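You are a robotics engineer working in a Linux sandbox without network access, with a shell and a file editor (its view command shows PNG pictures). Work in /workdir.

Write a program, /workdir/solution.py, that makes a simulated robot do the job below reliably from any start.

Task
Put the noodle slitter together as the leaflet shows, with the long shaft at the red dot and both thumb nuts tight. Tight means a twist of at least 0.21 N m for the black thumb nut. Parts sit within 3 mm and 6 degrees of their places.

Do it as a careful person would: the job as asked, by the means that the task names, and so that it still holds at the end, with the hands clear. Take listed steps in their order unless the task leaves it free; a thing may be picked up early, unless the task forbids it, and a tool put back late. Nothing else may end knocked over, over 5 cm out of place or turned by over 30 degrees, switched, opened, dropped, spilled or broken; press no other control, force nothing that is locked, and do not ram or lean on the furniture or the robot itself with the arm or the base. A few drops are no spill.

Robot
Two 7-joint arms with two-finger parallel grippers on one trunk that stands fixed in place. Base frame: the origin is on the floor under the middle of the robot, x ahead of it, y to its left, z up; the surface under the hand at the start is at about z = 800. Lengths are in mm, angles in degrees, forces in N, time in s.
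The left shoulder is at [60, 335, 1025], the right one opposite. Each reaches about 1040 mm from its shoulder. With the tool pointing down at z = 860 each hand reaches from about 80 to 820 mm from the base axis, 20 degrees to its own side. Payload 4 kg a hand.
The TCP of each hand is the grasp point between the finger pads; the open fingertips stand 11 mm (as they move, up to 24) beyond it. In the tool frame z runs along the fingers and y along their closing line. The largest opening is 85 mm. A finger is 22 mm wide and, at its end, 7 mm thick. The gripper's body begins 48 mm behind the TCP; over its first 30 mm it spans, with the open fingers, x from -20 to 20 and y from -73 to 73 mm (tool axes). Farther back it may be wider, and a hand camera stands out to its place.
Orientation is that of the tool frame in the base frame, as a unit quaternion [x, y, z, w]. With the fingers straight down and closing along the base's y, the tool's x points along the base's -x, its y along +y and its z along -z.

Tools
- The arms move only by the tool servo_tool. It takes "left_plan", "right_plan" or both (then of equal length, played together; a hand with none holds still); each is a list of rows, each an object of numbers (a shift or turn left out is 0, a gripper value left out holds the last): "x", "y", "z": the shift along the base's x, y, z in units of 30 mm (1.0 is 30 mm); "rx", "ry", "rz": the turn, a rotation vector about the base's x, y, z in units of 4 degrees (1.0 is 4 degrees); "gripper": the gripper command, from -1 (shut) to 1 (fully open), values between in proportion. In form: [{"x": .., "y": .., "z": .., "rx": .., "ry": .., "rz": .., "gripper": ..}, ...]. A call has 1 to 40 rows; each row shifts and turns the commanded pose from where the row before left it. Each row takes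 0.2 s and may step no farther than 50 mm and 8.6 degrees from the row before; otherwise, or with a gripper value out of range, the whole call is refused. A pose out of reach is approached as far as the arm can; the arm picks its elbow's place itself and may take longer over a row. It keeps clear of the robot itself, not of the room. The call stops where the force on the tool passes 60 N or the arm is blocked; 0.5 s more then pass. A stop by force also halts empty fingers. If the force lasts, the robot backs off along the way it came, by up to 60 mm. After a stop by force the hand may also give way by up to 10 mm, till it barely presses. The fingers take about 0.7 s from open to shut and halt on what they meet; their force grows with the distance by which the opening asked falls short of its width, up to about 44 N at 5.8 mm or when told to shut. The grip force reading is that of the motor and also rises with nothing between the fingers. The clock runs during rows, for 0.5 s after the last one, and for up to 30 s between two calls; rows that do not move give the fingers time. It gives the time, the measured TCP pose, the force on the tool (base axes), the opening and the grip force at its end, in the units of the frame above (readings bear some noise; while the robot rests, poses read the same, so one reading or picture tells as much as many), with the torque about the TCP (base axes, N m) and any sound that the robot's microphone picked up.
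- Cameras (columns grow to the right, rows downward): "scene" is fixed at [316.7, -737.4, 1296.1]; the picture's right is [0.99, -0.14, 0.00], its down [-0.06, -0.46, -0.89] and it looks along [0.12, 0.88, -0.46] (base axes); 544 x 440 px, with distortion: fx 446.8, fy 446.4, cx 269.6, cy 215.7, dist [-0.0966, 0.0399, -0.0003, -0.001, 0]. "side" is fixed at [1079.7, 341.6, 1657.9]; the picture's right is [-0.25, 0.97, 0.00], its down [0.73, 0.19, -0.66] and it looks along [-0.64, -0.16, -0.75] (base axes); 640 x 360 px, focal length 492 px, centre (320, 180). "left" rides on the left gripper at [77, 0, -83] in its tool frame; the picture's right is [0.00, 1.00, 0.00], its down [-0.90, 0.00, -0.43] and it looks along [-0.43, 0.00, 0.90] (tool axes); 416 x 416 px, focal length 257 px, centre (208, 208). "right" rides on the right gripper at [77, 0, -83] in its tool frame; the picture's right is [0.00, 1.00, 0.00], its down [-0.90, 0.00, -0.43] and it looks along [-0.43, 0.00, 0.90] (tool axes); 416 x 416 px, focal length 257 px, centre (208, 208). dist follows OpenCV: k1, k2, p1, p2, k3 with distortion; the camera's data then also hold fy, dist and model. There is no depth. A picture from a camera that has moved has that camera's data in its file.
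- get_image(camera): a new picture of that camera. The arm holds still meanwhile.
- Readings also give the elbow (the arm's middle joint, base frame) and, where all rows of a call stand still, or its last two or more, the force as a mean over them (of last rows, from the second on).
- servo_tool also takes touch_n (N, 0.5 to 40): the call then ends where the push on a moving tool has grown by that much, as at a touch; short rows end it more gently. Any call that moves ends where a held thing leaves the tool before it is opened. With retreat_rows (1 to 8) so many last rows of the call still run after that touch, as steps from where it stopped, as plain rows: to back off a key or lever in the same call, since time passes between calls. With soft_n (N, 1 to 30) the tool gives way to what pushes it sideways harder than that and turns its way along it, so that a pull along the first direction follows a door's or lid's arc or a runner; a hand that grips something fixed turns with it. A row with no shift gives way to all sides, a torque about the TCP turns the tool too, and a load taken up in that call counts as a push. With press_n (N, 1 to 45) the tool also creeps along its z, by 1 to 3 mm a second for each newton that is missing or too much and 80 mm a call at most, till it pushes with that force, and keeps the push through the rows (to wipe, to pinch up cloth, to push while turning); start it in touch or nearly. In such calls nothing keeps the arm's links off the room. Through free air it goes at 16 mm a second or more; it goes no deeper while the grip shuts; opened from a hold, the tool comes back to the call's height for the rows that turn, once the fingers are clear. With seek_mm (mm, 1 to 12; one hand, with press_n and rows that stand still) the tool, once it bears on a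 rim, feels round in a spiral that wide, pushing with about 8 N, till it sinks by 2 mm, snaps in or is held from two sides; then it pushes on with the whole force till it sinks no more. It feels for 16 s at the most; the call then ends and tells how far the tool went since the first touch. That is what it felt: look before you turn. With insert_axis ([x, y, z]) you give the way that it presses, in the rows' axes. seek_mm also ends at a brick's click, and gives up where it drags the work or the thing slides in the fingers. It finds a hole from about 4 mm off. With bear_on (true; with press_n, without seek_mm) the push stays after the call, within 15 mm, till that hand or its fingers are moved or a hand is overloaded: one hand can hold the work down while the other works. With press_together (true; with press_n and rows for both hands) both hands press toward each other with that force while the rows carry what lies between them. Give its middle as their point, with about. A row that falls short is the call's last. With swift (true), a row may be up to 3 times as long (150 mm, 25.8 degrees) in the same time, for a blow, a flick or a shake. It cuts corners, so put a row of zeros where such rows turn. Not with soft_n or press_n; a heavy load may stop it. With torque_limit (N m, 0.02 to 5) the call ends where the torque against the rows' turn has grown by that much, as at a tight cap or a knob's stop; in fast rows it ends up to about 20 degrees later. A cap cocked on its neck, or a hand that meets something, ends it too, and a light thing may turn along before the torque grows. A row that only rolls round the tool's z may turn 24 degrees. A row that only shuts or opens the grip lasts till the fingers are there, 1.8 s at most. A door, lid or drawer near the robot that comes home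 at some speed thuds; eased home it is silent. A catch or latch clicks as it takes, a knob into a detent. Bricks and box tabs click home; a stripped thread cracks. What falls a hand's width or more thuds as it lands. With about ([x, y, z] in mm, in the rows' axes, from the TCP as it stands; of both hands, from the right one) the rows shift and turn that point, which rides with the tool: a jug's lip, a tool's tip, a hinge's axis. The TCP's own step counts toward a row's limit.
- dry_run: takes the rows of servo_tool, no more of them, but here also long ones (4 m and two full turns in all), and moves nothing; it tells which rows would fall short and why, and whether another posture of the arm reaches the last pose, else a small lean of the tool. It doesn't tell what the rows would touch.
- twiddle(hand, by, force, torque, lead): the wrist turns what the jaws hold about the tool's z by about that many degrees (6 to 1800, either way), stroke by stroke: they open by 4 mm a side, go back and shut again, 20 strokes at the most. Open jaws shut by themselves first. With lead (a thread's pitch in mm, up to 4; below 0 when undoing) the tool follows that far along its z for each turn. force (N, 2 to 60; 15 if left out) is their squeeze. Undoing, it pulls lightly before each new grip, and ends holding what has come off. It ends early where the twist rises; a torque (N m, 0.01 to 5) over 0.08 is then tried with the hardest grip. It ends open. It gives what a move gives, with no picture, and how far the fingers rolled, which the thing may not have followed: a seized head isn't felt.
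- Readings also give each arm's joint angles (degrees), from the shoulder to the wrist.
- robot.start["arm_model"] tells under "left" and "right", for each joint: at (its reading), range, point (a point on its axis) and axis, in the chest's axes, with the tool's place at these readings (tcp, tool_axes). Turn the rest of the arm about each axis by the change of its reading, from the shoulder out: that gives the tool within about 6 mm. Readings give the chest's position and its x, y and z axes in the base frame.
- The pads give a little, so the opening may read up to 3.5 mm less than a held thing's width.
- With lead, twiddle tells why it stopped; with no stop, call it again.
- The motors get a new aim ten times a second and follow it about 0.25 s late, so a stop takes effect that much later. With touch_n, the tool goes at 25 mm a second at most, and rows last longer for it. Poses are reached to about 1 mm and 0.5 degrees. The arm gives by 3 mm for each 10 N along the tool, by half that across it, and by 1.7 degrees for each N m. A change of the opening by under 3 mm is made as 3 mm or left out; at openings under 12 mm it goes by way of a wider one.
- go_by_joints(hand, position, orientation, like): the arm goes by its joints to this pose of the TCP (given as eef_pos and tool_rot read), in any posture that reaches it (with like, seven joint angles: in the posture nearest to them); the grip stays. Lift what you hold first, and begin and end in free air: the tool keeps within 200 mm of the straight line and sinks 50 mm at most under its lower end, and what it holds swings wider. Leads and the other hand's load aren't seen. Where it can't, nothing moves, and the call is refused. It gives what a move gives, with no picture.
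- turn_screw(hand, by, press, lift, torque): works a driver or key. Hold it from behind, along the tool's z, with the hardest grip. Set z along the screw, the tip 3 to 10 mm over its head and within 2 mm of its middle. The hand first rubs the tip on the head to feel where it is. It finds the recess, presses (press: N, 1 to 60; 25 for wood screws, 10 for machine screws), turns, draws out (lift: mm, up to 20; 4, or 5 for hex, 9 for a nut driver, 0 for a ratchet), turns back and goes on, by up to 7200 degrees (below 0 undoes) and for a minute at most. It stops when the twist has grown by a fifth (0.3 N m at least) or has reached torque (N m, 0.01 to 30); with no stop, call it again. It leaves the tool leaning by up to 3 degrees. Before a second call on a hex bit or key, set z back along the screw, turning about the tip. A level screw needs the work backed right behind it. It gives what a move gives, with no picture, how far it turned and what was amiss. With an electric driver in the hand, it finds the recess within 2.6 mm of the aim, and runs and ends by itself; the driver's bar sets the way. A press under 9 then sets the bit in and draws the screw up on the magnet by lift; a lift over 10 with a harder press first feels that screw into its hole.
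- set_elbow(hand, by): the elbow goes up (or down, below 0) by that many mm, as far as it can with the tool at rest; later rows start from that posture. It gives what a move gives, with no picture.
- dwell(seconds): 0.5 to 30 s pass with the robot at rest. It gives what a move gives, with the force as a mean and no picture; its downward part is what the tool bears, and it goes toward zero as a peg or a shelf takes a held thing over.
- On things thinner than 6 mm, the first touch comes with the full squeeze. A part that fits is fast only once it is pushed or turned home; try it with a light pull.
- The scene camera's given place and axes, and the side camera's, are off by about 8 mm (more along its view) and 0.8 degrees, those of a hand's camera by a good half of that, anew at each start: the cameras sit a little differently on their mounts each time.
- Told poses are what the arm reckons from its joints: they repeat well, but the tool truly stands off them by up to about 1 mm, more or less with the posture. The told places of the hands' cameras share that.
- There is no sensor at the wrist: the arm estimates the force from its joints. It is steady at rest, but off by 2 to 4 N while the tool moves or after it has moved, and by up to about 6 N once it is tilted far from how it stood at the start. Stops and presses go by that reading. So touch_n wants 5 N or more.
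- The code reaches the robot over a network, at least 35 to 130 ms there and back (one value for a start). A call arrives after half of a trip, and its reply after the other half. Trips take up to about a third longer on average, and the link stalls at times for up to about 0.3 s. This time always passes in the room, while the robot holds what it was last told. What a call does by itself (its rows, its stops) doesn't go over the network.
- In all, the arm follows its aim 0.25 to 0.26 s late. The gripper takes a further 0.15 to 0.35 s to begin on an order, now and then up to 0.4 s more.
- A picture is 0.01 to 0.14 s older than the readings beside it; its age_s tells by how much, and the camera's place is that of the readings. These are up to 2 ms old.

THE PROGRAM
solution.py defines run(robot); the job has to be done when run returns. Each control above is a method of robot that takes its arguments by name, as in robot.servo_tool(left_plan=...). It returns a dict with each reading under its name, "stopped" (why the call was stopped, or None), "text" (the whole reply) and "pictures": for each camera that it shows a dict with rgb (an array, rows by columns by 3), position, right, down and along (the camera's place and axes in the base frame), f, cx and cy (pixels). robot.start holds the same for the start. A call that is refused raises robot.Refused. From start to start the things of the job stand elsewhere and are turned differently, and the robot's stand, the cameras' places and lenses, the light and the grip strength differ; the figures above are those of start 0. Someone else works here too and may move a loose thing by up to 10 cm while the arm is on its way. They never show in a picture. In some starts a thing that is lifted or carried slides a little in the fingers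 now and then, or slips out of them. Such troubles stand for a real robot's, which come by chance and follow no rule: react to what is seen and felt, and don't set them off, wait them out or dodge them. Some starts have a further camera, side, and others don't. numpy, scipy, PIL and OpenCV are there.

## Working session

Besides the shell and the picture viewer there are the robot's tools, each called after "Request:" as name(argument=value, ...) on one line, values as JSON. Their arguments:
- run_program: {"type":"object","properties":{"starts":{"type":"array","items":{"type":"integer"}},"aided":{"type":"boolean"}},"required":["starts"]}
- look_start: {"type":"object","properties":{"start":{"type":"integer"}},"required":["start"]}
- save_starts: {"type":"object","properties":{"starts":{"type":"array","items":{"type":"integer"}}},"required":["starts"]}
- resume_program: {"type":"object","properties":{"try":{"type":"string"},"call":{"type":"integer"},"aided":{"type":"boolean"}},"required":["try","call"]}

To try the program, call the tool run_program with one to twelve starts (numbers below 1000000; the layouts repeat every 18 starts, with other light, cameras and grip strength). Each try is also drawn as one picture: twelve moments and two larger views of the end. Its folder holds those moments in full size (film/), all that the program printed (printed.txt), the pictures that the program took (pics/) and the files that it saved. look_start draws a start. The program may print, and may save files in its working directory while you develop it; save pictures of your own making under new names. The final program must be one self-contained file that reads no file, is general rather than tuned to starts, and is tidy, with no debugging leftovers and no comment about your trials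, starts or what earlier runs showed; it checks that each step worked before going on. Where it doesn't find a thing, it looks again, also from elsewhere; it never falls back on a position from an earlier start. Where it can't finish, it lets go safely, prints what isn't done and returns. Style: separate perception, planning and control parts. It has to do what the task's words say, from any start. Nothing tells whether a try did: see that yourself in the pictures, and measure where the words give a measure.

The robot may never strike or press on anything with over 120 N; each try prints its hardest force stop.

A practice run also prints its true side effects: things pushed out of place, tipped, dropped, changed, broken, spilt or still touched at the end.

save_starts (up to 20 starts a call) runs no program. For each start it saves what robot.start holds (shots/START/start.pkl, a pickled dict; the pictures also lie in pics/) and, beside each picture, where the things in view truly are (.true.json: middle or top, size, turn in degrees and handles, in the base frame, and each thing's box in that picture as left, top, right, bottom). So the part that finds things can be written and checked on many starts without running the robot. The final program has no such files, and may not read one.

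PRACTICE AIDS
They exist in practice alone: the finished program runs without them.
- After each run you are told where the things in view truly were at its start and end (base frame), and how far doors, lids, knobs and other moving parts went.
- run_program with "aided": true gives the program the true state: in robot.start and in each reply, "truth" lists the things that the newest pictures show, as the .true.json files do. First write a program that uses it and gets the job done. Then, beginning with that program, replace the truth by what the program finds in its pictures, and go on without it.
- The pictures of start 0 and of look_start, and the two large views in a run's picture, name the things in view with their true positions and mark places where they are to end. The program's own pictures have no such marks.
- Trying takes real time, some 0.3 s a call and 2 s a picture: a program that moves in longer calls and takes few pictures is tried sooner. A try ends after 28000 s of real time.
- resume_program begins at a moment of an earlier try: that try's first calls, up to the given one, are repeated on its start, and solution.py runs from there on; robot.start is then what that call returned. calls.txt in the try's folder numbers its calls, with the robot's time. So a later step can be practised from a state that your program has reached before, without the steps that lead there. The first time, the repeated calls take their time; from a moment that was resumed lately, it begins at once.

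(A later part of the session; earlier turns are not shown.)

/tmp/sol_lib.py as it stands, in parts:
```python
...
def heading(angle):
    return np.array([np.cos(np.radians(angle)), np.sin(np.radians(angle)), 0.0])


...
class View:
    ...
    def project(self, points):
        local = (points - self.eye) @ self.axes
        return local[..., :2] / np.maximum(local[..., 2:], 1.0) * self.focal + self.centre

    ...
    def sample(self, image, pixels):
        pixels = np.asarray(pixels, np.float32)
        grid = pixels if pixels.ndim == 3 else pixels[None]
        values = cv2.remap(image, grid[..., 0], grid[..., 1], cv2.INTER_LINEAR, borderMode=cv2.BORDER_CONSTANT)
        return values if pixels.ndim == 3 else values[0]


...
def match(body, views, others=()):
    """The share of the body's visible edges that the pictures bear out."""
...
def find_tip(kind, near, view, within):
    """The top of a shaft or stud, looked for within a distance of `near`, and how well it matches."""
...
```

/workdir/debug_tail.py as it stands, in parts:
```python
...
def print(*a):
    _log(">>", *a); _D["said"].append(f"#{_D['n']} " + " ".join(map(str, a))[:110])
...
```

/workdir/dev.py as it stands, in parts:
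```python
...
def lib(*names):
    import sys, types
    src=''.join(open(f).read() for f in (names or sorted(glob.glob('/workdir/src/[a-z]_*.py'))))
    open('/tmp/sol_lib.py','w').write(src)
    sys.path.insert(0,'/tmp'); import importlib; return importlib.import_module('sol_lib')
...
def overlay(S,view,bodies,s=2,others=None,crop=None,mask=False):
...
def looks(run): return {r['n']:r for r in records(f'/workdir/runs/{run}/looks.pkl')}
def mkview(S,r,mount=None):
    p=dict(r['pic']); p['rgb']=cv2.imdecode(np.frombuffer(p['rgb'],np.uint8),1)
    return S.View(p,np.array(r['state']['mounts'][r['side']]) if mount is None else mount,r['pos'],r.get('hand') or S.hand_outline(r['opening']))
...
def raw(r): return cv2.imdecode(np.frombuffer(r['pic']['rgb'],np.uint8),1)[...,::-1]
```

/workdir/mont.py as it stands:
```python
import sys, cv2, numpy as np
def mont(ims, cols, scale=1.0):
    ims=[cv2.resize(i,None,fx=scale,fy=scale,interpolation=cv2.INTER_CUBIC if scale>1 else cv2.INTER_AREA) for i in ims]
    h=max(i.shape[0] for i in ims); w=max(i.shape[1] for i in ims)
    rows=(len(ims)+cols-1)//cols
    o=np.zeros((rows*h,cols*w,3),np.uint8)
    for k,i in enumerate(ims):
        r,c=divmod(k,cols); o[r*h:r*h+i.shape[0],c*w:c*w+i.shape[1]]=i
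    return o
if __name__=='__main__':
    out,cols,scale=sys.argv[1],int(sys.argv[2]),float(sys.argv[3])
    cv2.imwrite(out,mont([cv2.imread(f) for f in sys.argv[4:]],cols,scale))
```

```bash
cd /workdir; for s in 40 41; do echo == $s; grep -v "untwist\|fit#\|stock\|touch_n\|-> 85\|grip 85" runs/018_start$s/log.txt | sed 's/np.float64//g; s/views \[\([0-9]*\),[^]]*\]/v\1/; s/Pose(pos=array//' | cut -c1-235 | head -${N:-42}; done
```

```text
== 40
== call 42 DROPTEST short shaft
  #47 grip 0 -> 12.0 pos [556.1 498.2 890.2]
  release short shaft at [  -9.92 -127.81   11.72]
  #50 grip 28 -> 27.9 pos [476.9 136.  884.6]
DROP short shaft 52 [510.   110.   799.69]
  #54 grip 44 -> 44.1 pos [476.4 136.  944.2]
  PLACES [([468.0, 96.0], 0.53), ([410.0, 136.0], 0.41)]
STRAY gear 82 [413.0, 98.0, 806.0] v74 0.80 [412.51  97.58 805.69] tilt 0 to 0  TRUE [413.0, 98.0, 806.0] foot 800.0 yaw 32.0 tilt 0 [(0, 0.8), (90, 0.45)]
STRAY gear 91 [413.0, 98.0, 806.0] v85 0.73 [412.73  98.17 805.69] tilt 0 to 0  TRUE [413.0, 98.0, 806.0] foot 800.0 yaw 32.0 tilt 0 [(0, 0.73), (90, 0.47)]
STRAY short shaft 100 [468.0, 96.0, 806.0] v94 0.52 [445.99 118.66 805.59] tilt 90 to -28  TRUE [442.0, 114.0, 806.0] foot 798.0 yaw -118.0 tilt 90 [(90, 0.52), (100, 0.28), (0, 0.24), (110, 0.24)]
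STRAY short shaft 109 [446.0, 119.0, 806.0] v103 0.47 [446.26 117.56 805.59] tilt 90 to -29  TRUE [442.0, 114.0, 806.0] foot 798.0 yaw -118.0 tilt 90 [(90, 0.47), (80, 0.35), (100, 0.34), (30, 0.27)]
  RIGHTING short shaft tilt 90: ('right', ([471.92, 103.34, 827.22]), yaw=151.01132360783768, lean=(36.0)), (0, 0, 78), 12.0)
>> trouble short shaft the right arm does not get there
== call 116 DROPTEST long shaft
  #124 grip 0 -> 12.0 pos [561.6 449.2 898.1]
  release long shaft at [-155.3   240.01   12.06]
  #127 grip 28 -> 27.9 pos [273.8 474.  892. ]
DROP long shaft 129 [315.   455.   799.69]
  #131 grip 44 -> 44.1 pos [272.8 473.7 951.5]
  PLACES [([468.0, 96.0], 0.53), ([254.0, 476.0], 0.51), ([410.0, 136.0], 0.42), ([318.0, 446.0], 0.11)]
STRAY long shaft 159 [446.0, 118.0, 806.0] v151 0.46 [435.73 123.36 805.59] tilt 90 to 150  TRUE [247.0, 480.0, 806.0] foot 797.0 yaw -112.0 tilt 90 [(90, 0.46), (80, 0.32), (70, 0.3), (0, 0.24)]
STRAY short shaft 159 [446.0, 118.0, 806.0] v151 0.51 [444.69 117.34 805.59] tilt 90 to -29  TRUE [442.0, 114.0, 806.0] foot 798.0 yaw -118.0 tilt 90 [(90, 0.51), (80, 0.29), (70, 0.25), (100, 0.25)]
STRAY short shaft 168 [445.0, 117.0, 806.0] v162 0.47 [442.24 119.52 805.59] tilt 90 to 150  TRUE [442.0, 114.0, 806.0] foot 798.0 yaw -118.0 tilt 90 [(90, 0.47), (80, 0.34), (100, 0.34), (30, 0.24)]
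  RIGHTING short shaft tilt 90: ('left', ([457.84, 110.64, 826.08]), yaw=150.38404816502288, lean=(4.0)), (0, 0, 46), 12.0)
  #172 grip 0 -> 12.0 pos [457.8 111.3 826.3]
  release short shaft at [ -10.52 -143.53    5.92]
  #177 grip 28 -> 27.9 pos [491.7  62.3 826.2]
  #178 SET DOWN short shaft [482.88  47.16 805.76] tilt 90 lean 4
STRAY short shaft 186 [483.0, 47.0, 806.0] v180 0.49 [478.32  51.68 805.59] tilt 90 to -120  TRUE [483.0, 50.0, 806.0] foot 799.0 yaw -30.0 tilt 90 [(90, 0.49), (0, 0.21)]
STRAY short shaft 195 [478.0, 52.0, 806.0] v189 0.49 [478.39  52.31 805.59] tilt 90 to 59  TRUE [483.0, 50.0, 806.0] foot 799.0 yaw -30.0 tilt 90 [(90, 0.49), (0, 0.14)]
  RIGHTING short shaft tilt 90: ('left', ([479.94,  54.92, 824.75]), yaw=59.36449821773207, lean=(-52.0)), (0, 0, 46), 12.0)
  #200 grip 0 -> 12.0 pos [479.9  55.5 824.7]
  release short shaft at [ -31.42 -185.96    5.9 ]
  #205 grip 28 -> 27.9 pos [536.2  90.5 824.6]
  #206 SET DOWN short shaft [533.71  88.07 805.68] tilt 90 lean -52
STRAY short shaft 214 [534.0, 88.0, 806.0] v208 0.52 [530.05  94.09 805.59] tilt 90 to 46  TRUE [533.0, 89.0, 806.0] foot 799.0 yaw 134.0 tilt 90 [(90, 0.52), (0, 0.17)]
STRAY short shaft 223 [530.0, 94.0, 806.0] v217 0.42 [528.44  92.44 805.59] tilt 90 to -134  TRUE [533.0, 89.0, 806.0] foot 799.0 yaw 134.0 tilt 90 [(90, 0.42), (0, 0.14)]
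  RIGHTING short shaft tilt 90: ('left', ([526.33,  90.26, 824.75]), yaw=-134.11986708751263, lean=(-52.0)), (0, 0, 46), 12.0)
  #227 grip 0 -> 12.0 pos [525.9  90.5 825.8]
  release short shaft at [  21.85 -132.48    0.83]
  #232 grip 28 -> 27.9 pos [540.6  89.1 858.1]
  #233 SET DOWN short shaft [540.63 109.32 854.23] tilt 0 lean 38
== 41
== call 42 DROPTEST short shaft
  #47 grip 0 -> 12.0 pos [615.6 523.1 891.7]
  release short shaft at [ 91.34 252.67  11.1 ]
  #50 grip 28 -> 28.0 pos [333.6 -35.7 885.8]
DROP short shaft 52 [375.   -40.   800.55]
  #54 grip 44 -> 44.0 pos [333.8 -35.9 945.7]
  PLACES [([326.0, -32.0], 0.57)]
STRAY short shaft 82 [326.0, -32.0, 807.0] v76 0.61 [312.71 -38.04 806.45] tilt 90 to -8  TRUE [314.0, -31.0, 806.0] foot 799.0 yaw -97.0 tilt 90 [(90, 0.61), (0, 0.32)]
STRAY short shaft 92 [313.0, -38.0, 806.0] v86 0.49 [314.27 -28.   806.45] tilt 90 to 175  TRUE [314.0, -31.0, 806.0] foot 799.0 yaw -97.0 tilt 90 [(90, 0.49), (0, 0.27)]
  RIGHTING short shaft tilt 90: ('left', ([322.74, -28.7 , 826.63]), yaw=175.32700342822622, lean=(0.0)), (0, 0, 46), 12.0)
  #96 grip 0 -> 11.5 pos [323.6 -28.1 826.7]
  release short shaft at [ 91.87 251.17   5.9 ]
  #101 grip 28 -> 28.0 pos [362.7 -83.1 826.6]
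  #102 SET DOWN short shaft [360.4  -92.15 806.55] tilt 90 lean 0
STRAY short shaft 111 [360.0, -92.0, 807.0] v105 0.54 [357.37 -92.03 806.45] tilt 90 to 75  TRUE [361.0, -92.0, 806.0] foot 799.0 yaw -15.0 tilt 90 [(90, 0.54), (0, 0.29)]
STRAY short shaft 120 [357.0, -92.0, 806.0] v114 0.48 [357.24 -91.09 806.45] tilt 90 to -104  TRUE [361.0, -92.0, 806.0] foot 799.0 yaw -15.0 tilt 90 [(90, 0.48), (0, 0.26)]
  RIGHTING short shaft tilt 90: ('left', ([357.91, -88.5 , 828.08]), yaw=75.50538436338935, lean=(36.0)), (0, 0, 46), 12.0)
  #124 grip 0 -> 12.0 pos [358.2 -88.7 827.9]
  release short shaft at [ 91.35 252.54  -0.29]
  #129 grip 28 -> 28.0 pos [386.1 -22.1 852.1]
  #130 SET DOWN short shaft [375.48 -40.73 855.08] tilt 0 lean -54
STRAY short shaft 138 [375.0, -41.0, 855.0] v132 0.69 [375.24 -40.85 855.05] tilt 0 to 0  TRUE [376.0, -40.0, 855.0] foot 800.0 yaw -95.0 tilt 0 [(0, 0.69), (90, 0.28)]
STRAY short shaft 147 [375.0, -41.0, 855.0] v141 0.58 [375.19 -40.55 855.05] tilt 0 to 0  TRUE [376.0, -40.0, 855.0] foot 800.0 yaw -95.0 tilt 0 [(0, 0.58), (90, 0.24)]
>> RESULT short shaft lacking []
== call 147 DROPTEST long shaft
  #152 grip 0 -> 12.0 pos [589.8 479.9 898.3]
  release long shaft at [ -19.   -310.28   11.77]
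  #155 grip 28 -> 28.0 pos [419.1 487.1 892.1]
DROP long shaft 157 [435.   530.   800.55]
  #159 grip 44 -> 44.0 pos [418.2 487.5 952. ]
  PLACES [([496.0, 378.0], 0.47), ([524.0, 474.0], 0.41), ([376.0, -90.0], 0.13)]
STRAY long shaft 191 [496.0, 378.0, 807.0] v183 0.59 [515.58 425.34 806.45] tilt 90 to -109  TRUE [513.0, 427.0, 806.0] foot 798.0 yaw -19.0 tilt 90 [(90, 0.59), (80, 0.37), (100, 0.36), (70, 0.34)]
STRAY long shaft 200 [516.0, 425.0, 806.0] v194 0.49 [516.39 427.2  806.45] tilt 90 to -119  TRUE [513.0, 427.0, 806.0] foot 798.0 yaw -19.0 tilt 90 [(90, 0.49), (130, 0.37), (80, 0.36), (100, 0.36)]
>> trouble long shaft there is no way to take up the fallen long shaft
== call 200 DROPTEST crank
  #205 grip 0 -> 22.0 pos [558.6 427.1 861. ]
  release crank at [ -46.87 -293.18   83.71]
  #208 grip 38 -> 38.0 pos [446.8 505.4 908.5]
DROP crank 210 [465.   515.   800.55]
  #212 grip 54 -> 54.0 pos [446.9 505.2 968. ]
  PLACES [([480.0, 422.0], 1.18), ([526.0, 476.0], 0.42), ([504.0, 356.0], 0.23), ([378.0, -86.0], 0.11)]
STRAY long shaft 240 [516.0, 427.0, 806.0] v234 0.61 [523.75 422.46 806.45] tilt 90 to -115  TRUE [518.0, 425.0, 806.0] foot 799.0 yaw -19.0 tilt 90 [(90, 0.61), (100, 0.51), (70, 0.46), (80, 0.45)]
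```

```bash
cd /workdir && cat > t17.py <<'E'
"""strips of lying shafts (true pose) from the close views"""
from dev import *
import re,sys
S=lib(); out=[]
for run in sorted(glob.glob('runs/018_*')):
    L=None
    for l in open(run+'/log.txt'):
        m=re.match(r'STRAY (\w+ shaft) (\d+) (\[.*?\]) views (\[.*?\]) (\S+) \[(.*?)\] tilt (\d+) to (\S+) +TRUE (\[.*?\]) foot \S+ yaw (\S+) tilt (\d+)',l)
        if m and float(m[5])>0.4 and int(m[11])>80 and np.linalg.norm(np.array(eval(m[9]))-np.array(m[6].split(),float))<15:
            L=L or looks(run[5:]); ns=eval(m[4])
            out.append(dict(run=run[5:],kind=m[1],ns=ns,near=eval(m[3]),mid=np.array(m[6].split(),float),to=float(m[8]),true=np.array(eval(m[9])),tyaw=float(m[10])+90,low=L[ns[0]]['pos'][2]<960 or L[ns[-1]]['pos'][2]<960,recs=[L[n] for n in ns]))
pickle.dump(out,open('/tmp/lying.pkl','wb'))
print(len(out),[(o['run'][-2:],o['kind'][0],o['ns'][0],o['low']) for o in out])
ims=[]; seen=[]
for o in out:
    if not o['low'] or any(np.linalg.norm(o['true']-t)<8 for t in seen): continue
    seen.append(o['true'])
    if len(seen)>7: break
    a=S.heading(o['tyaw']); b=S.heading(o['tyaw']+90)
    ss,tt=np.meshgrid(np.arange(-80,80,0.4),np.arange(-15,15,0.4))
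    for r in o['recs'][:4]+[None]*(4-len(o['recs'])):
        if r is None: ims.append(np.zeros_like(ims[0])); continue
        v=mkview(S,r); im=v.sample(np.ascontiguousarray(raw(r)),v.project(o['true']+ss[...,None]*a+tt[...,None]*b))
        cv2.putText(im,f"{o['run'][-2:]} {o['kind'][0]} {r['n']}",(2,10),0,.35,(0,0,255)); ims.append(im)
cv2.imwrite('v/a.png',mont(ims,4))
E
python3 t17.py
```

```text
35 [('40', 's', 94, np.False_), ('40', 's', 103, np.True_), ('40', 's', 151, np.False_), ('40', 's', 162, np.True_), ('40', 's', 180, np.False_), ('40', 's', 189, np.True_), ('40', 's', 208, np.False_), ('40', 's', 217, np.True_), ('40', 'l', 269, np.False_), ('40', 'l', 278, np.True_), ('40', 'l', 324, np.False_), ('40', 'l', 335, np.True_), ('40', 'l', 382, np.False_), ('40', 'l', 393, np.True_), ('40', 'l', 514, np.False_), ('40', 'l', 523, np.True_), ('41', 's', 76, np.False_), ('41', 's', 86, np.True_), ('41', 's', 105, np.False_), ('41', 's', 114, np.True_), ('41', 'l', 183, np.False_), ('41', 'l', 194, np.True_), ('41', 'l', 234, np.False_), ('41', 'l', 312, np.False_), ('41', 'l', 321, np.True_), ('41', 'l', 370, np.False_), ('41', 'l', 379, np.True_), ('41', 'l', 497, np.False_), ('41', 'l', 506, np.True_), ('42', 's', 75, np.False_), ('42', 's', 86, np.True_), ('42', 's', 104, np.False_), ('42', 's', 113, np.True_), ('42', 's', 134, np.False_), ('42', 's', 143, np.True_)]
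```

View /workdir/v/a.png

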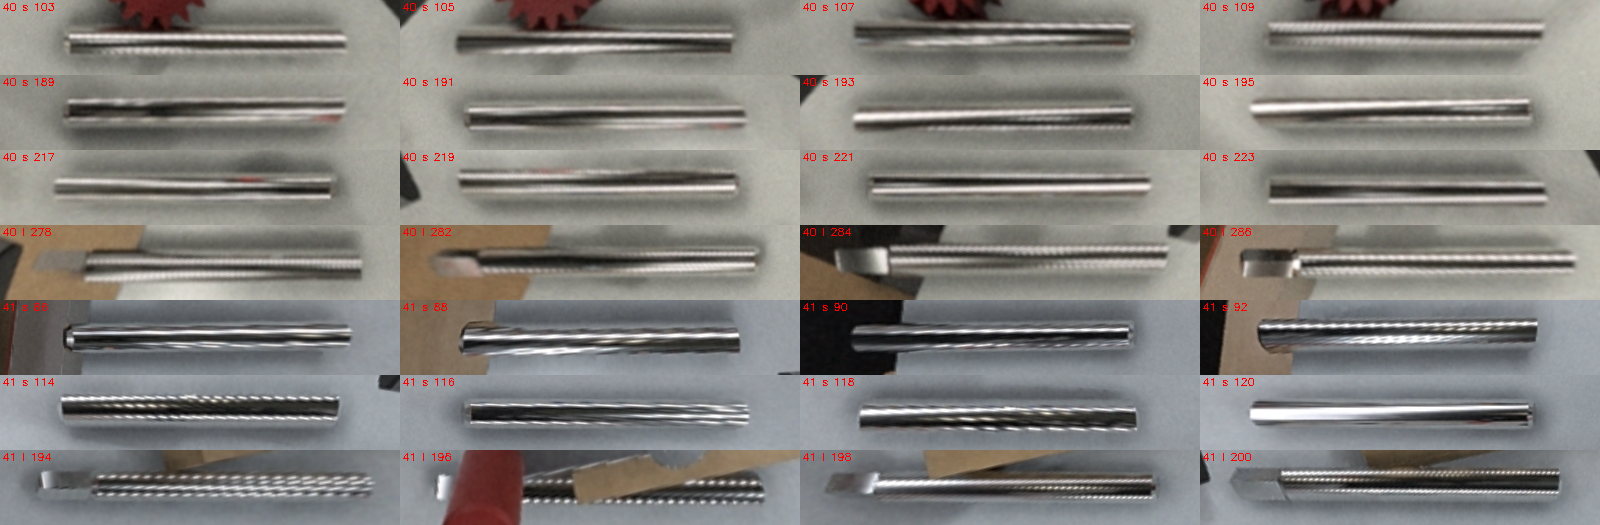

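```bash
cd /workdir && grep -h "STRAY short" runs/018_start40/log.txt runs/018_start42/log.txt | grep "tilt 0 to" | sed 's/np.float64//g' | cut -c1-200 | head -5; grep -h "SET DOWN\|RIGHTING\|trouble\|blocked\|untwist.*load=[a-z]" runs/018_start42/log.txt | sed 's/np.float64//g; s/Pose(pos=array//' | cut -c1-250; cat > t18.py <<'E'
from dev import *
import re
S=lib(); ims=[]
for run in ('018_start41','018_start40','018_start42'):
    L=looks(run); rows=[]
    for l in open(f'runs/{run}/log.txt'):
        m=re.match(r'STRAY short shaft (\d+) (\[.*?\]) views (\[.*?\]) (\S+) \[(.*?)\] tilt 0 ',l)
        if m: rows.append(m)
    m=rows[1]; mid=np.array(m[5].split(),float)
    for n in eval(m[3]):
        v=mkview(S,L[n]); tip,s=S.find_tip('round tip',mid+54.5*S.UP,v,3); print(run,n,round(s,2),round(np.linalg.norm(v.eye-mid-54.5*S.UP)))
        v.rgb=raw(L[n])[...,::-1].astype(np.float32); ims.append(overlay(S,v,[],s=6,crop=(mid+54.5*S.UP,120)))
cv2.imwrite('v/a.png',mont(ims,4))
E
python3 t18.py
```

```text
STRAY short shaft 241 [541.0, 109.0, 854.0] views [235, 237, 239, 241] 0.54 [540.06 109.16 854.19] tilt 0 to 0  TRUE [541.0, 110.0, 855.0] foot 800.0 yaw -67.0 tilt 0 [(0, 0.54), (90, 0.38), (100, 0.2
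STRAY short shaft 250 [540.0, 109.0, 854.0] views [244, 246, 248, 250] 0.45 [540.18 109.06 854.19] tilt 0 to 0  TRUE [541.0, 110.0, 855.0] foot 800.0 yaw -67.0 tilt 0 [(0, 0.45), (90, 0.33), (100, 0.2
STRAY short shaft 140 [360.0, 530.0, 855.0] views [134, 136, 138, 140] 0.57 [357.82 529.29 854.59] tilt 0 to 0  TRUE [358.0, 529.0, 855.0] foot 800.0 yaw 112.0 tilt 180 [(0, 0.57), (90, 0.31)]
STRAY short shaft 149 [358.0, 529.0, 855.0] views [143, 145, 147, 149] 0.46 [357.73 529.75 854.59] tilt 0 to 0  TRUE [358.0, 529.0, 855.0] foot 800.0 yaw 112.0 tilt 180 [(0, 0.46), (90, 0.24)]
  #51 untwist left load=short shaft [-92.  47. -98. 145.  92.  53. -88.] -> [-28.  12.  -1.  76.  -0.  92.   1.]
trouble short shaft the left arm does not get there
  RIGHTING short shaft tilt 90: ('left', ([313.35, 457.77, 826.18]), yaw=-155.1517866727919, lean=(0.0)), (0, 0, 78), 12.0)
  #102 SET DOWN short shaft [337.57 513.89 806.11] tilt 90 lean -0
  RIGHTING short shaft tilt 90: ('left', ([367.31, 500.89, 827.63]), yaw=164.04219422334046, lean=(36.0)), (0, 0, 78), 12.0)
  #129 SET DOWN short shaft [359.8  529.79 854.64] tilt 0 lean -54
>> trouble crank there is no way to take up the fallen crank
  RIGHTING nut tilt 180: ('left', ([666.34, 241.44, 824.8 ]), yaw=(210.0), lean=(-52.0)), (0, 0, 10.5), 30.0)
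  #317 SET DOWN nut [554.55 364.44 808.21] tilt 180 lean -52
  RIGHTING nut tilt 180: ('left', ([557.81, 361.42, 827.44]), yaw=(135.0), lean=(32.0)), (0, 0, 10.5), 30.0)
  #344 SET DOWN nut [558.82 583.65 814.71] tilt 90 lean -58
  #345 servo_tool {} pos [544.9, 591.2, 986.9] F [-2.2, -0.9, -1.9] Tz 0.38 w 46.1 stop=row 7 (left hand): the arm was blocked  the left forearm leant on something, up to 22 N | stops so far: 1
>> trouble nut the left arm was stopped: stopped in row 7 (left hand): the arm was blocked; the commanded pose is now the measured one
  RIGHTING bush tilt 180: ('left', ([375.98, -42.25, 827.63]), yaw=(135.0), lean=(32.0)), (0, 0, 13.5), 26.0)
  #405 SET DOWN bush [360.23   5.61 809.19] tilt 180 lean 32
  RIGHTING bush tilt 180: ('left', ([363.89,   1.98, 827.63]), yaw=(135.0), lean=(32.0)), (0, 0, 13.5), 26.0)
  #432 SET DOWN bush [363.01  58.64 812.79] tilt 90 lean -58
  RIGHTING bush tilt 90: ('left', ([367.92,  73.84, 828.83]), yaw=255.5456576802054, lean=(36.0)), (0, 0, 13.5), 26.0)
  #462 SET DOWN bush [361.02  49.93 809.17] tilt 1 lean -54
  RIGHTING nut tilt 90: ('left', ([547.74, 562.19, 831.32]), yaw=119.40116533319478, lean=(32.0)), (0, 0, 10.5), 30.0)
  #509 SET DOWN nut [554.74 597.61 814.71] tilt 90 lean 32
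  RIGHTING nut tilt 90: ('left', ([553.52, 611.65, 830.56]), yaw=270.2050285977657, lean=(36.0)), (0, 0, 10.5), 30.0)
  #536 SET DOWN nut [555.95 590.35 808.14] tilt 0 lean -54
>> trouble bush there is no way to take up the fallen crank
018_start41 141 0.68 122
018_start41 143 0.58 123
018_start41 145 0.63 122
018_start41 147 0.6 123
018_start40 244 0.72 127
018_start40 246 0.49 126
018_start40 248 0.64 127
018_start40 250 0.42 127
018_start42 143 0.41 120
018_start42 145 0.49 119
018_start42 147 0.55 118
018_start42 149 0.57 118
```

View /workdir/v/a.png

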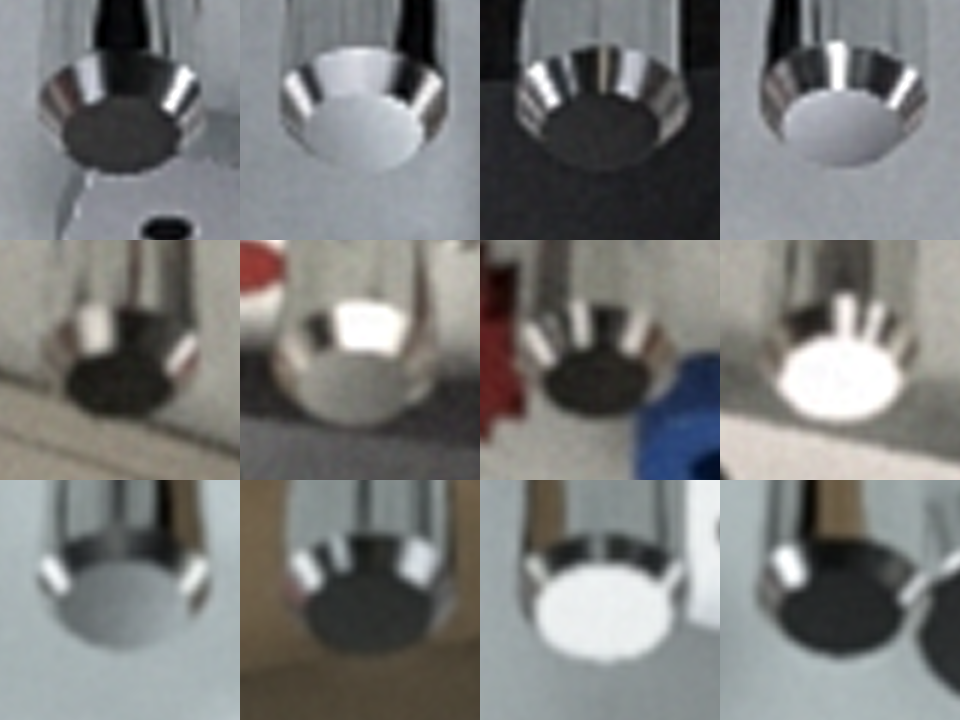

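```bash
cd /workdir && ls runs/018_start42/film | head -20; grep -n "^34[0-9] " runs/018_start42/calls.txt; grep -B4 "the left arm does not get there" runs/018_start42/log.txt | cut -c1-250|head; grep -B3 "right arm does not get" runs/018_start40/log.txt | cut -c1-250 | head -5; grep -m2 -B3 "fingers missed" runs/018_start40/log.txt | sed 's/np.float64//g'| cut -c1-250; python3 - <<'E'
from dev import *
S=lib(); L=looks('018_start42'); st=L[max(n for n in L if n<345)]['state']; lf=np.array(st['leaflet']); print(lf.min(0),lf.max(0),lf[0],lf[-1]); print(np.array(st['outline']).round().tolist())
E
```

```text
00_0s.png
01_42s.png
02_72s.png
03_163s.png
04_271s.png
05_378s.png
06_587s.png
07_772s.png
08_1114s.png
09_1533s.png
10_1702s.png
11_1949s.png
340:340 1195.0 s servo_tool
341:341 1198.3 s servo_tool
342:342 1199.3 s dwell
343:343 1200.7 s servo_tool
344:344 1202.2 s servo_tool
345:345 1204.1 s servo_tool
346:346 1209.0 s servo_tool
347:347 1209.0 s get_image
348:348 1210.2 s servo_tool
349:349 1212.0 s servo_tool
  fit#44 refit_loose short shaft m=0.40 pos [646.04 457.32 806.06] d [ 0.21  0.01 -0.01] yaw -87.0 (-0.0) tilt 0.0 TRUE [646.0, 457.0, 861.0] foot 806.0 yaw -87.0 tilt 0
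  #46 servo_tool {'touch_n': 8.0} pos [645.5, 457.6, 889.4] F [-2.1, -0.2, 0.9] Tz 0.12 w 30.4 stop=  
  #47 grip 0 -> 12.1 pos [646.4 457.5 890.3]
  #51 untwist left load=short shaft [-92.  47. -98. 145.  92.  53. -88.] -> [-28.  12.  -1.  76.  -0.  92.   1.]
trouble short shaft the left arm does not get there
  RIGHTING short shaft tilt 90: ('right', Pose(pos=array([471.92, 103.34, 827.22]), yaw=151.01132360783768, lean=np.float64(36.0)), (0, 0, 78), 12.0)
  #112 untwist right load=None [-106.   14.  -93.   92.   14.   89.   13.] -> [44. 11. -3. 77.  0. 92.  0.]
  #115 untwist right load=None [ 30.  39. -30.  40.   4. 118. -49.] -> [44. 12. -2. 76.  1. 92.  0.]
>> trouble short shaft the right arm does not get there
  RIGHTING long shaft tilt 90: ('left', Pose(pos=array([229.96, 489.2 , 827.22]), yaw=340.53924675053, lean=(36.0)), (0, 0, 78), 12.0)
  #289 servo_tool {'touch_n': 8.0} pos [230.1, 491.1, 848.9] F [-0.4, 0.4, -2.1] Tz -0.09 w 26.5 stop=  
  #290 grip 0 -> 0.0 pos [230.1 491.1 848.9]
>> trouble long shaft the fingers missed the long shaft
--
  RIGHTING long shaft tilt 90: ('left', Pose(pos=array([229.46, 489.35, 827.22]), yaw=340.5739070964012, lean=(36.0)), (0, 0, 78), 12.0)
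  #344 servo_tool {'touch_n': 8.0} pos [229.7, 490.9, 851.9] F [-1.6, 0.7, 1.4] Tz -0.24 w 25.6 stop=  
  #345 grip 0 -> 0.0 pos [229.4 490.7 851.4]
>> trouble crank the fingers missed the long shaft
[704.9 -98.4 800.1] [ 884.6  349.2 1067.6] [704.9 340.9 800.1] [ 884.6  -90.1 1067.6]
[[918.0, -512.0], [918.0, 816.0], [274.0, 816.0], [270.0, 704.0], [266.0, 512.0], [266.0, 448.0], [270.0, -408.0], [282.0, -512.0]]
```

View /workdir/runs/018_start42/film.png

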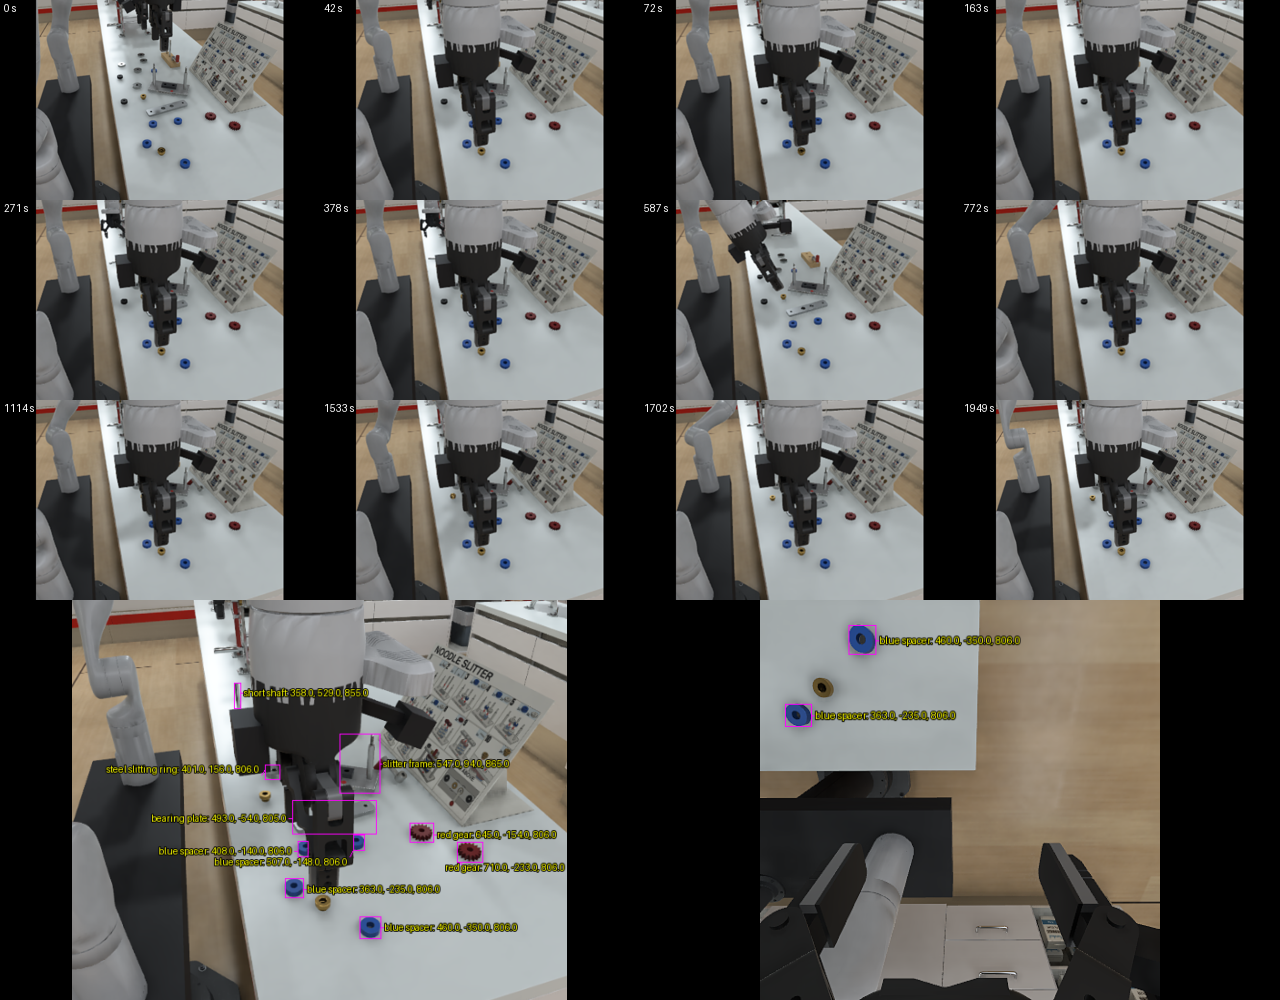

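```bash
cd /workdir && wc -l src/*.py && cat src/a_head.py src/b_shapes.py
```

```text
   44 src/a_head.py
   53 src/arm0.py
  264 src/b_shapes.py
  732 src/c_see.py
  325 src/d_plan.py
  602 src/e_act.py
 2020 total
"""Assembles the noodle slitter as its leaflet shows.

The file has four parts: shapes of the things, perception, planning and control.
Lengths are in mm, angles in degrees and forces in N; places are in the robot's base frame.
"""
from copy import copy
from dataclasses import dataclass, field
from itertools import product, takewhile

import cv2
import numpy as np
from scipy.optimize import least_squares
from scipy.spatial import KDTree
from scipy.spatial.transform import Rotation

UP = np.array([0.0, 0.0, 1.0])


class Trouble(Exception):
    """A step did not work out."""


def wrap(angle, period=360.0):
    """The angle brought to within half a period of zero."""
    return (angle + period / 2) % period - period / 2


def bearing(vector):
    return float(np.degrees(np.arctan2(vector[1], vector[0])))


def heading(angle):
    return np.array([np.cos(np.radians(angle)), np.sin(np.radians(angle)), 0.0])


def turned(yaw):
    return Rotation.from_euler("z", yaw, degrees=True)


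def span(a, b):
    """The level distance between two places."""
    return float(np.hypot(a[0] - b[0], a[1] - b[1]))


# ======================================================================================
# Shapes: each thing in its own frame, with z = 0 on its underside
# ======================================================================================

def segment(a, b, pitch):
    """Points along a straight edge, and its direction at each."""
    a, b = np.array(a, float), np.array(b, float)
    length = np.linalg.norm(b - a)
    count = max(1, int(length / pitch))
    steps = (np.arange(count) + 0.5)[:, None] / count
    return a + steps * (b - a), np.tile((b - a) / length, (count, 1))


def circle(x, y, z, radius, pitch):
    """Points round a level circle, and its direction at each."""
    angles = np.linspace(0, 2 * np.pi, max(16, int(2 * np.pi * radius / pitch)), endpoint=False)
    cos, sin, zero = np.cos(angles), np.sin(angles), np.zeros(len(angles))
    return np.c_[x + radius * cos, y + radius * sin, z + zero], np.c_[-sin, cos, zero]


def crossing(start, step, low, high):
    """The stretch of each line start + t * step that lies between low and high."""
    step = np.where(np.abs(step) < 1e-9, 1e-9, step)
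    a, b = (low - start) / step, (high - start) / step
    return np.minimum(a, b), np.maximum(a, b)


@dataclass
class Rod:
    """An upright cylinder; `shows` names which of its top, foot and sides make clean edges."""
    x: float
    y: float
    radius: float
    low: float
    high: float
    shows: str = "top foot sides"

    def edges(self, eye, pitch):
        found = [circle(self.x, self.y, z, self.radius, pitch)
                 for name, z in (("top", self.high), ("foot", self.low)) if name in self.shows]
        away = span(eye, (self.x, self.y))
        if "sides" in self.shows and away > 3 * self.radius:
            toward, spread = bearing(eye[:2] - [self.x, self.y]), np.degrees(np.arccos(self.radius / away))
            for angle in (toward - spread, toward + spread):
                foot = [self.x, self.y, self.low] + self.radius * heading(angle)
                found.append(segment(foot, foot + (self.high - self.low) * UP, 1.5 * pitch))
        return found

    def hides(self, points, eye, skin):
        sight, start = eye - points, points[:, :2] - [self.x, self.y]
        enter, leave = crossing(points[:, 2], sight[:, 2], self.low - skin, self.high + skin)
        a = (sight[:, :2] ** 2).sum(1) + 1e-9
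        b = (sight[:, :2] * start).sum(1)
        gap = b * b - a * ((start ** 2).sum(1) - (self.radius + skin) ** 2)
        root = np.sqrt(np.maximum(gap, 0))
        enter = np.maximum(np.maximum(enter, (-b - root) / a), 0)
        return (gap > 0) & (enter < np.minimum(np.minimum(leave, (-b + root) / a), 1))

    def hull(self):
        return np.vstack([circle(self.x, self.y, z, self.radius, 6)[0]
                          for z in np.linspace(self.low, self.high, 2 + int((self.high - self.low) / 10))])


@dataclass
class Block:
    """A box between two corners; its edges keep `trim` away from rounded corners."""
    low: tuple
    high: tuple
    shows: str = "top foot"
    trim: float = 0.0

    def rim(self, z, pitch, trim):
        (x0, y0, _), (x1, y1, _) = self.low, self.high
        return ([segment((x0 + trim, y, z), (x1 - trim, y, z), pitch) for y in (y0, y1)]
                + [segment((x, y0 + trim, z), (x, y1 - trim, z), pitch) for x in (x0, x1)])

    def edges(self, eye, pitch):
        return [edge for name, z in (("top", self.high[2]), ("foot", self.low[2])) if name in self.shows
                for edge in self.rim(z, 1.5 * pitch, self.trim)]

    def hides(self, points, eye, skin):
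        enter, leave = crossing(points, eye - points, np.array(self.low) - skin, np.array(self.high) + skin)
        return np.maximum(enter.max(1), 0) < np.minimum(leave.min(1), 1)

    def hull(self):
        counts = 2 + (np.subtract(self.high, self.low) / 10).astype(int)
        return np.stack(np.meshgrid(*map(np.linspace, self.low, self.high, counts)), -1).reshape(-1, 3)


class Marking:
    """Edges on a face, such as the mouth of a hole; they hide nothing."""

    def __init__(self, *curves):
        self.curves = list(curves)

    def edges(self, eye, pitch):
        return self.curves

    def hides(self, points, eye, skin):
        return np.zeros(len(points), bool)

    def hull(self):
        return np.vstack([points for points, _ in self.curves])[::4]


def spot(x, y, z, radius):
    return Marking(circle(x, y, z, radius, 1.5))


def square(z, side):
    return Marking(*Block((-side / 2, -side / 2, z), (side / 2, side / 2, z)).rim(z, 0.6, 0.5))


def teeth(z):
    corners = [(17.0, -11.0), (17.0, -6.0), (20.0, -4.6), (22.3, -1.4), (22.3, 1.4), (20.0, 4.6), (17.0, 6.0), (17.0, 11.0)]
    outline = [radius * heading(tooth + angle) + z * UP
               for tooth in np.arange(0, 360, TOOTH_PITCH) for radius, angle in corners]
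    return Marking(*[segment(a, b, 1.2) for a, b in zip(outline, outline[1:]) if span(a, b) > 1.2])


TOOTH_PITCH = 22.5
DISC_HEIGHT, STACK_PITCH = 12.0, 12.2
BASE_TOP, SOCKET_TOP, SHOULDER_TOP, PLATE_TOP, STUD_TOP = 14.0, 26.0, 102.0, 112.0, 129.0
BUSH_LEVEL, CRANK_LEVEL = 102.5, 123.0
SOCKET_X = {"long shaft": 20.0, "short shaft": -20.0}
POST_X = (75.0, -75.0)
RED_DOT = (20.0, -34.0, BASE_TOP)
LEAFLET_SIZE = (440.0, 310.0)
RACK_TOP = 28.0
RACK_PLACES = {"short shaft": (-60.0, 0.0, 6.0), "long shaft": (-10.0, 0.0, 6.0), "crank": (50.0, 0.0, 28.0)}
KNOB_IN_RACK = (110.0, 0.0, 70.0)
COUNT = {"short shaft": 1, "long shaft": 1, "ring": 5, "spacer": 5, "gear": 2, "plate": 1, "bush": 2, "nut": 2,
         "crank": 1}
HEIGHT = {"ring": 12.0, "spacer": 12.0, "gear": 12.0, "bush": 18.0, "nut": 16.0, "plate": 10.0,
          "short shaft": 109.0, "long shaft": 129.0, "crank": 22.0, "frame": BASE_TOP, "rack": RACK_TOP,
          "round tip": 0.0, "square tip": 0.0, "stud tip": 0.0}
WIDTH = {"ring": 46.0, "spacer": 32.0, "gear": 44.5, "bush": 26.0, "nut": 30.0, "plate": 40.0,
         "short shaft": 12.0, "long shaft": 12.0, "crank": 22.0}
DISCS = ("spacer", "gear", "bush", "nut", "ring")
TIPS = {"short shaft": "round tip", "long shaft": "square tip"}
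SHAPES = {
    "ring": [Rod(0, 0, 22.8, 0, 11.3, "foot sides"), spot(0, 0, 12, 22.4), spot(0, 0, 12, 6.1)],
    "spacer": [Rod(0, 0, 15.8, 0, 12), spot(0, 0, 12, 6.1)],
    "gear": [Rod(0, 0, 16.9, 0, 12, ""), teeth(12), spot(0, 0, 12, 6.1)],
    "bush": [Rod(0, 0, 12.7, 9.5, 18), Rod(0, 0, 8.5, 0, 9.5, "foot"), *[spot(0, 0, z, 6.0) for z in (0, 18)]],
    "nut": [Rod(0, 0, 14.6, 5, 16), Rod(0, 0, 8, 0, 5, "foot"), *[spot(0, 0, z, 4.0) for z in (0, 16)]],
    "plate": [Block((-92, -20, 0), (92, 20, 10), trim=8),
              *[spot(x, 0, 10, 9.2) for x in SOCKET_X.values()], *[spot(x, 0, 10, 4.4) for x in POST_X]],
    "short shaft": [Rod(0, 0, 5.9, 0, 106.5, "foot sides"), Rod(0, 0, 3.8, 106.5, 109, "top")],
    "long shaft": [Rod(0, 0, 5.9, 0, 107, "foot sides"), Block((-4, -4, 107), (4, 4, 127.5), ""), square(129, 4.7)],
    "round tip": [Rod(0, 0, 5.9, -14, -2.3, "top sides"), Rod(0, 0, 3.8, -2.3, 0, "top")],
    "square tip": [Block((-3.9, -3.9, -14), (3.9, 3.9, -1.6), ""), square(-1.6, 7.8), square(0, 4.7)],
    "stud tip": [Rod(0, 0, 3.9, -6, -1.3, "top"), Rod(0, 0, 2.75, -1.3, 0, "top")],
    "crank": [Rod(0, 0, 11, 0, 22, "top"), square(22, 8.6), Block((12, -6, 12), (52, 6, 18), "top", 1),
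              Rod(60, 0, 9.2, 18, 56, "top sides")],
    "frame": [Block((-95, -44.6, 0), (95, 44.6, BASE_TOP - 0.5), "top"), spot(*RED_DOT, 6.6),
              Block((-36, -15, BASE_TOP), (36, 15, SOCKET_TOP), "top"),
              *[spot(x, 0, SOCKET_TOP, 6.0) for x in SOCKET_X.values()],
              *[Rod(x, 0, 7.4, BASE_TOP, SHOULDER_TOP, "top sides") for x in POST_X],
              *[Rod(x, 0, 3.9, SHOULDER_TOP, STUD_TOP - 1.3, "") for x in POST_X],
              *[spot(x, 0, STUD_TOP, 2.75) for x in POST_X]],
    "rack": [Block((-85, -30, 0), (85, 30, RACK_TOP))],
}


@dataclass(eq=False)
class Body:
    """A thing of a known shape at a place."""
    kind: str
    pos: np.ndarray
    rot: Rotation = field(default_factory=Rotation.identity)

    @property
    def yaw(self):
        return bearing(self.rot.apply([1, 0, 0]))

    @property
    def tilt(self):
        return float(np.degrees(np.arccos(np.clip(self.rot.apply(UP)[2], -1, 1))))

    @property
    def top(self):
        return self.at((0, 0, HEIGHT[self.kind]))

    @property
    def middle(self):
        return self.at((0, 0, HEIGHT[self.kind] / 2))

    def at(self, points):
        return self.rot.apply(points) + self.pos

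    def local(self, points):
        return self.rot.inv().apply(np.asarray(points, float) - self.pos)

    def out_of(self, pos, rot):
        """The body, so far given in the axes that stand at pos and rot, in the base frame."""
        return Body(self.kind, pos + rot.apply(self.pos), rot * self.rot)

    def into(self, pos, rot):
        """The body in the axes that stand at pos and rot."""
        return Body(self.kind, rot.inv().apply(self.pos - pos), rot.inv() * self.rot)

    def copy(self):
        return Body(self.kind, self.pos.copy(), self.rot)

    def hides(self, points, eye, skin):
        points, eye = self.local(points), self.local(eye)
        return np.any([piece.hides(points, eye, skin) for piece in SHAPES[self.kind]], axis=0)

    def holds(self, points):
        """Which of the points lie well inside it."""
        return self.hides(points, points + 1e-3 * UP, -2.0)

    def edges(self, eye, pitch=2.0):
        """The points of its edges that face the eye, and the edges' directions."""
        curves = [curve for piece in SHAPES[self.kind] for curve in piece.edges(self.local(eye), pitch)]
        points = self.at(np.vstack([curve[0] for curve in curves]))
        directions = self.rot.apply(np.vstack([curve[1] for curve in curves]))
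        facing = ~self.hides(points, eye, -0.2)
        return points[facing], directions[facing]

    def pieces(self):
        """Points that span each of its convex pieces."""
        return [self.at(piece.hull()) for piece in SHAPES[self.kind]]

    def hull(self):
        return np.vstack(self.pieces())


FINGERS_DOWN = Rotation.from_quat([0, 1, 0, 0])
CAMERA_AXES = Rotation.from_euler("ZYX", [90, 0, -25.5], degrees=True).as_matrix()


def attitude(yaw, lean=0.0):
    """The tool pointing down, its camera looking toward `yaw`, its fingers leaning that way by `lean`."""
    return Rotation.from_euler("ZY", [yaw, -lean], degrees=True) * FINGERS_DOWN


def fingertip(opening):
    """How far the fingertips stand beyond the TCP."""
    return float(np.interp(opening, [0, 21, 32, 42, 53, 64, 75, 85], [24.3, 24.1, 23.5, 22.3, 20.6, 17.8, 14.5, 11]))


def hand_boxes(opening):
    """Opposite corners of boxes that enclose the hand, its camera and the wrist, in the tool frame."""
    tip, half = fingertip(opening), opening / 2
    boxes = [((-20, -73, -78), (20, 73, -40)), ((-52, -45, -115), (100, 45, -72)), ((-55, -55, -400), (78, 55, -115))]
    for x, out, low, high in ((11, 9, tip - 14, tip), (11, 15, tip - 38, tip - 14), (19, 27, -48, tip - 35)):
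        boxes += [((-x, half, low), (x, half + out, high)), ((-x, -half - out, low), (x, -half, high))]
    return np.array(boxes, float)


def hand_outline(opening):
    """Corners of the convex pieces of the hand that its camera sees, in the tool frame."""
    tip, half = fingertip(opening), opening / 2
    pieces = [[(x, y, z) for x in (-16, 16) for y in (-35, 35) for z in (-48, -58)]]
    for side in (-1, 1):
        pad = ((half, tip - 1), (half + 7, tip - 1), (half + 12, tip - 14), (half + 15, tip - 38), (half, tip - 38))
        pieces.append([(x, side * y, z) for x in (-10.5, 10.5) for y, z in pad])
        links = ((14, half, tip - 38), (14, half + 26, tip - 34), (20, 75, -58), (20, half / 2, -58))
        pieces.append([(front * x, side * y, z) for front in (-1, 1) for x, y, z in links])
    return [np.array(piece, float) for piece in pieces]
```

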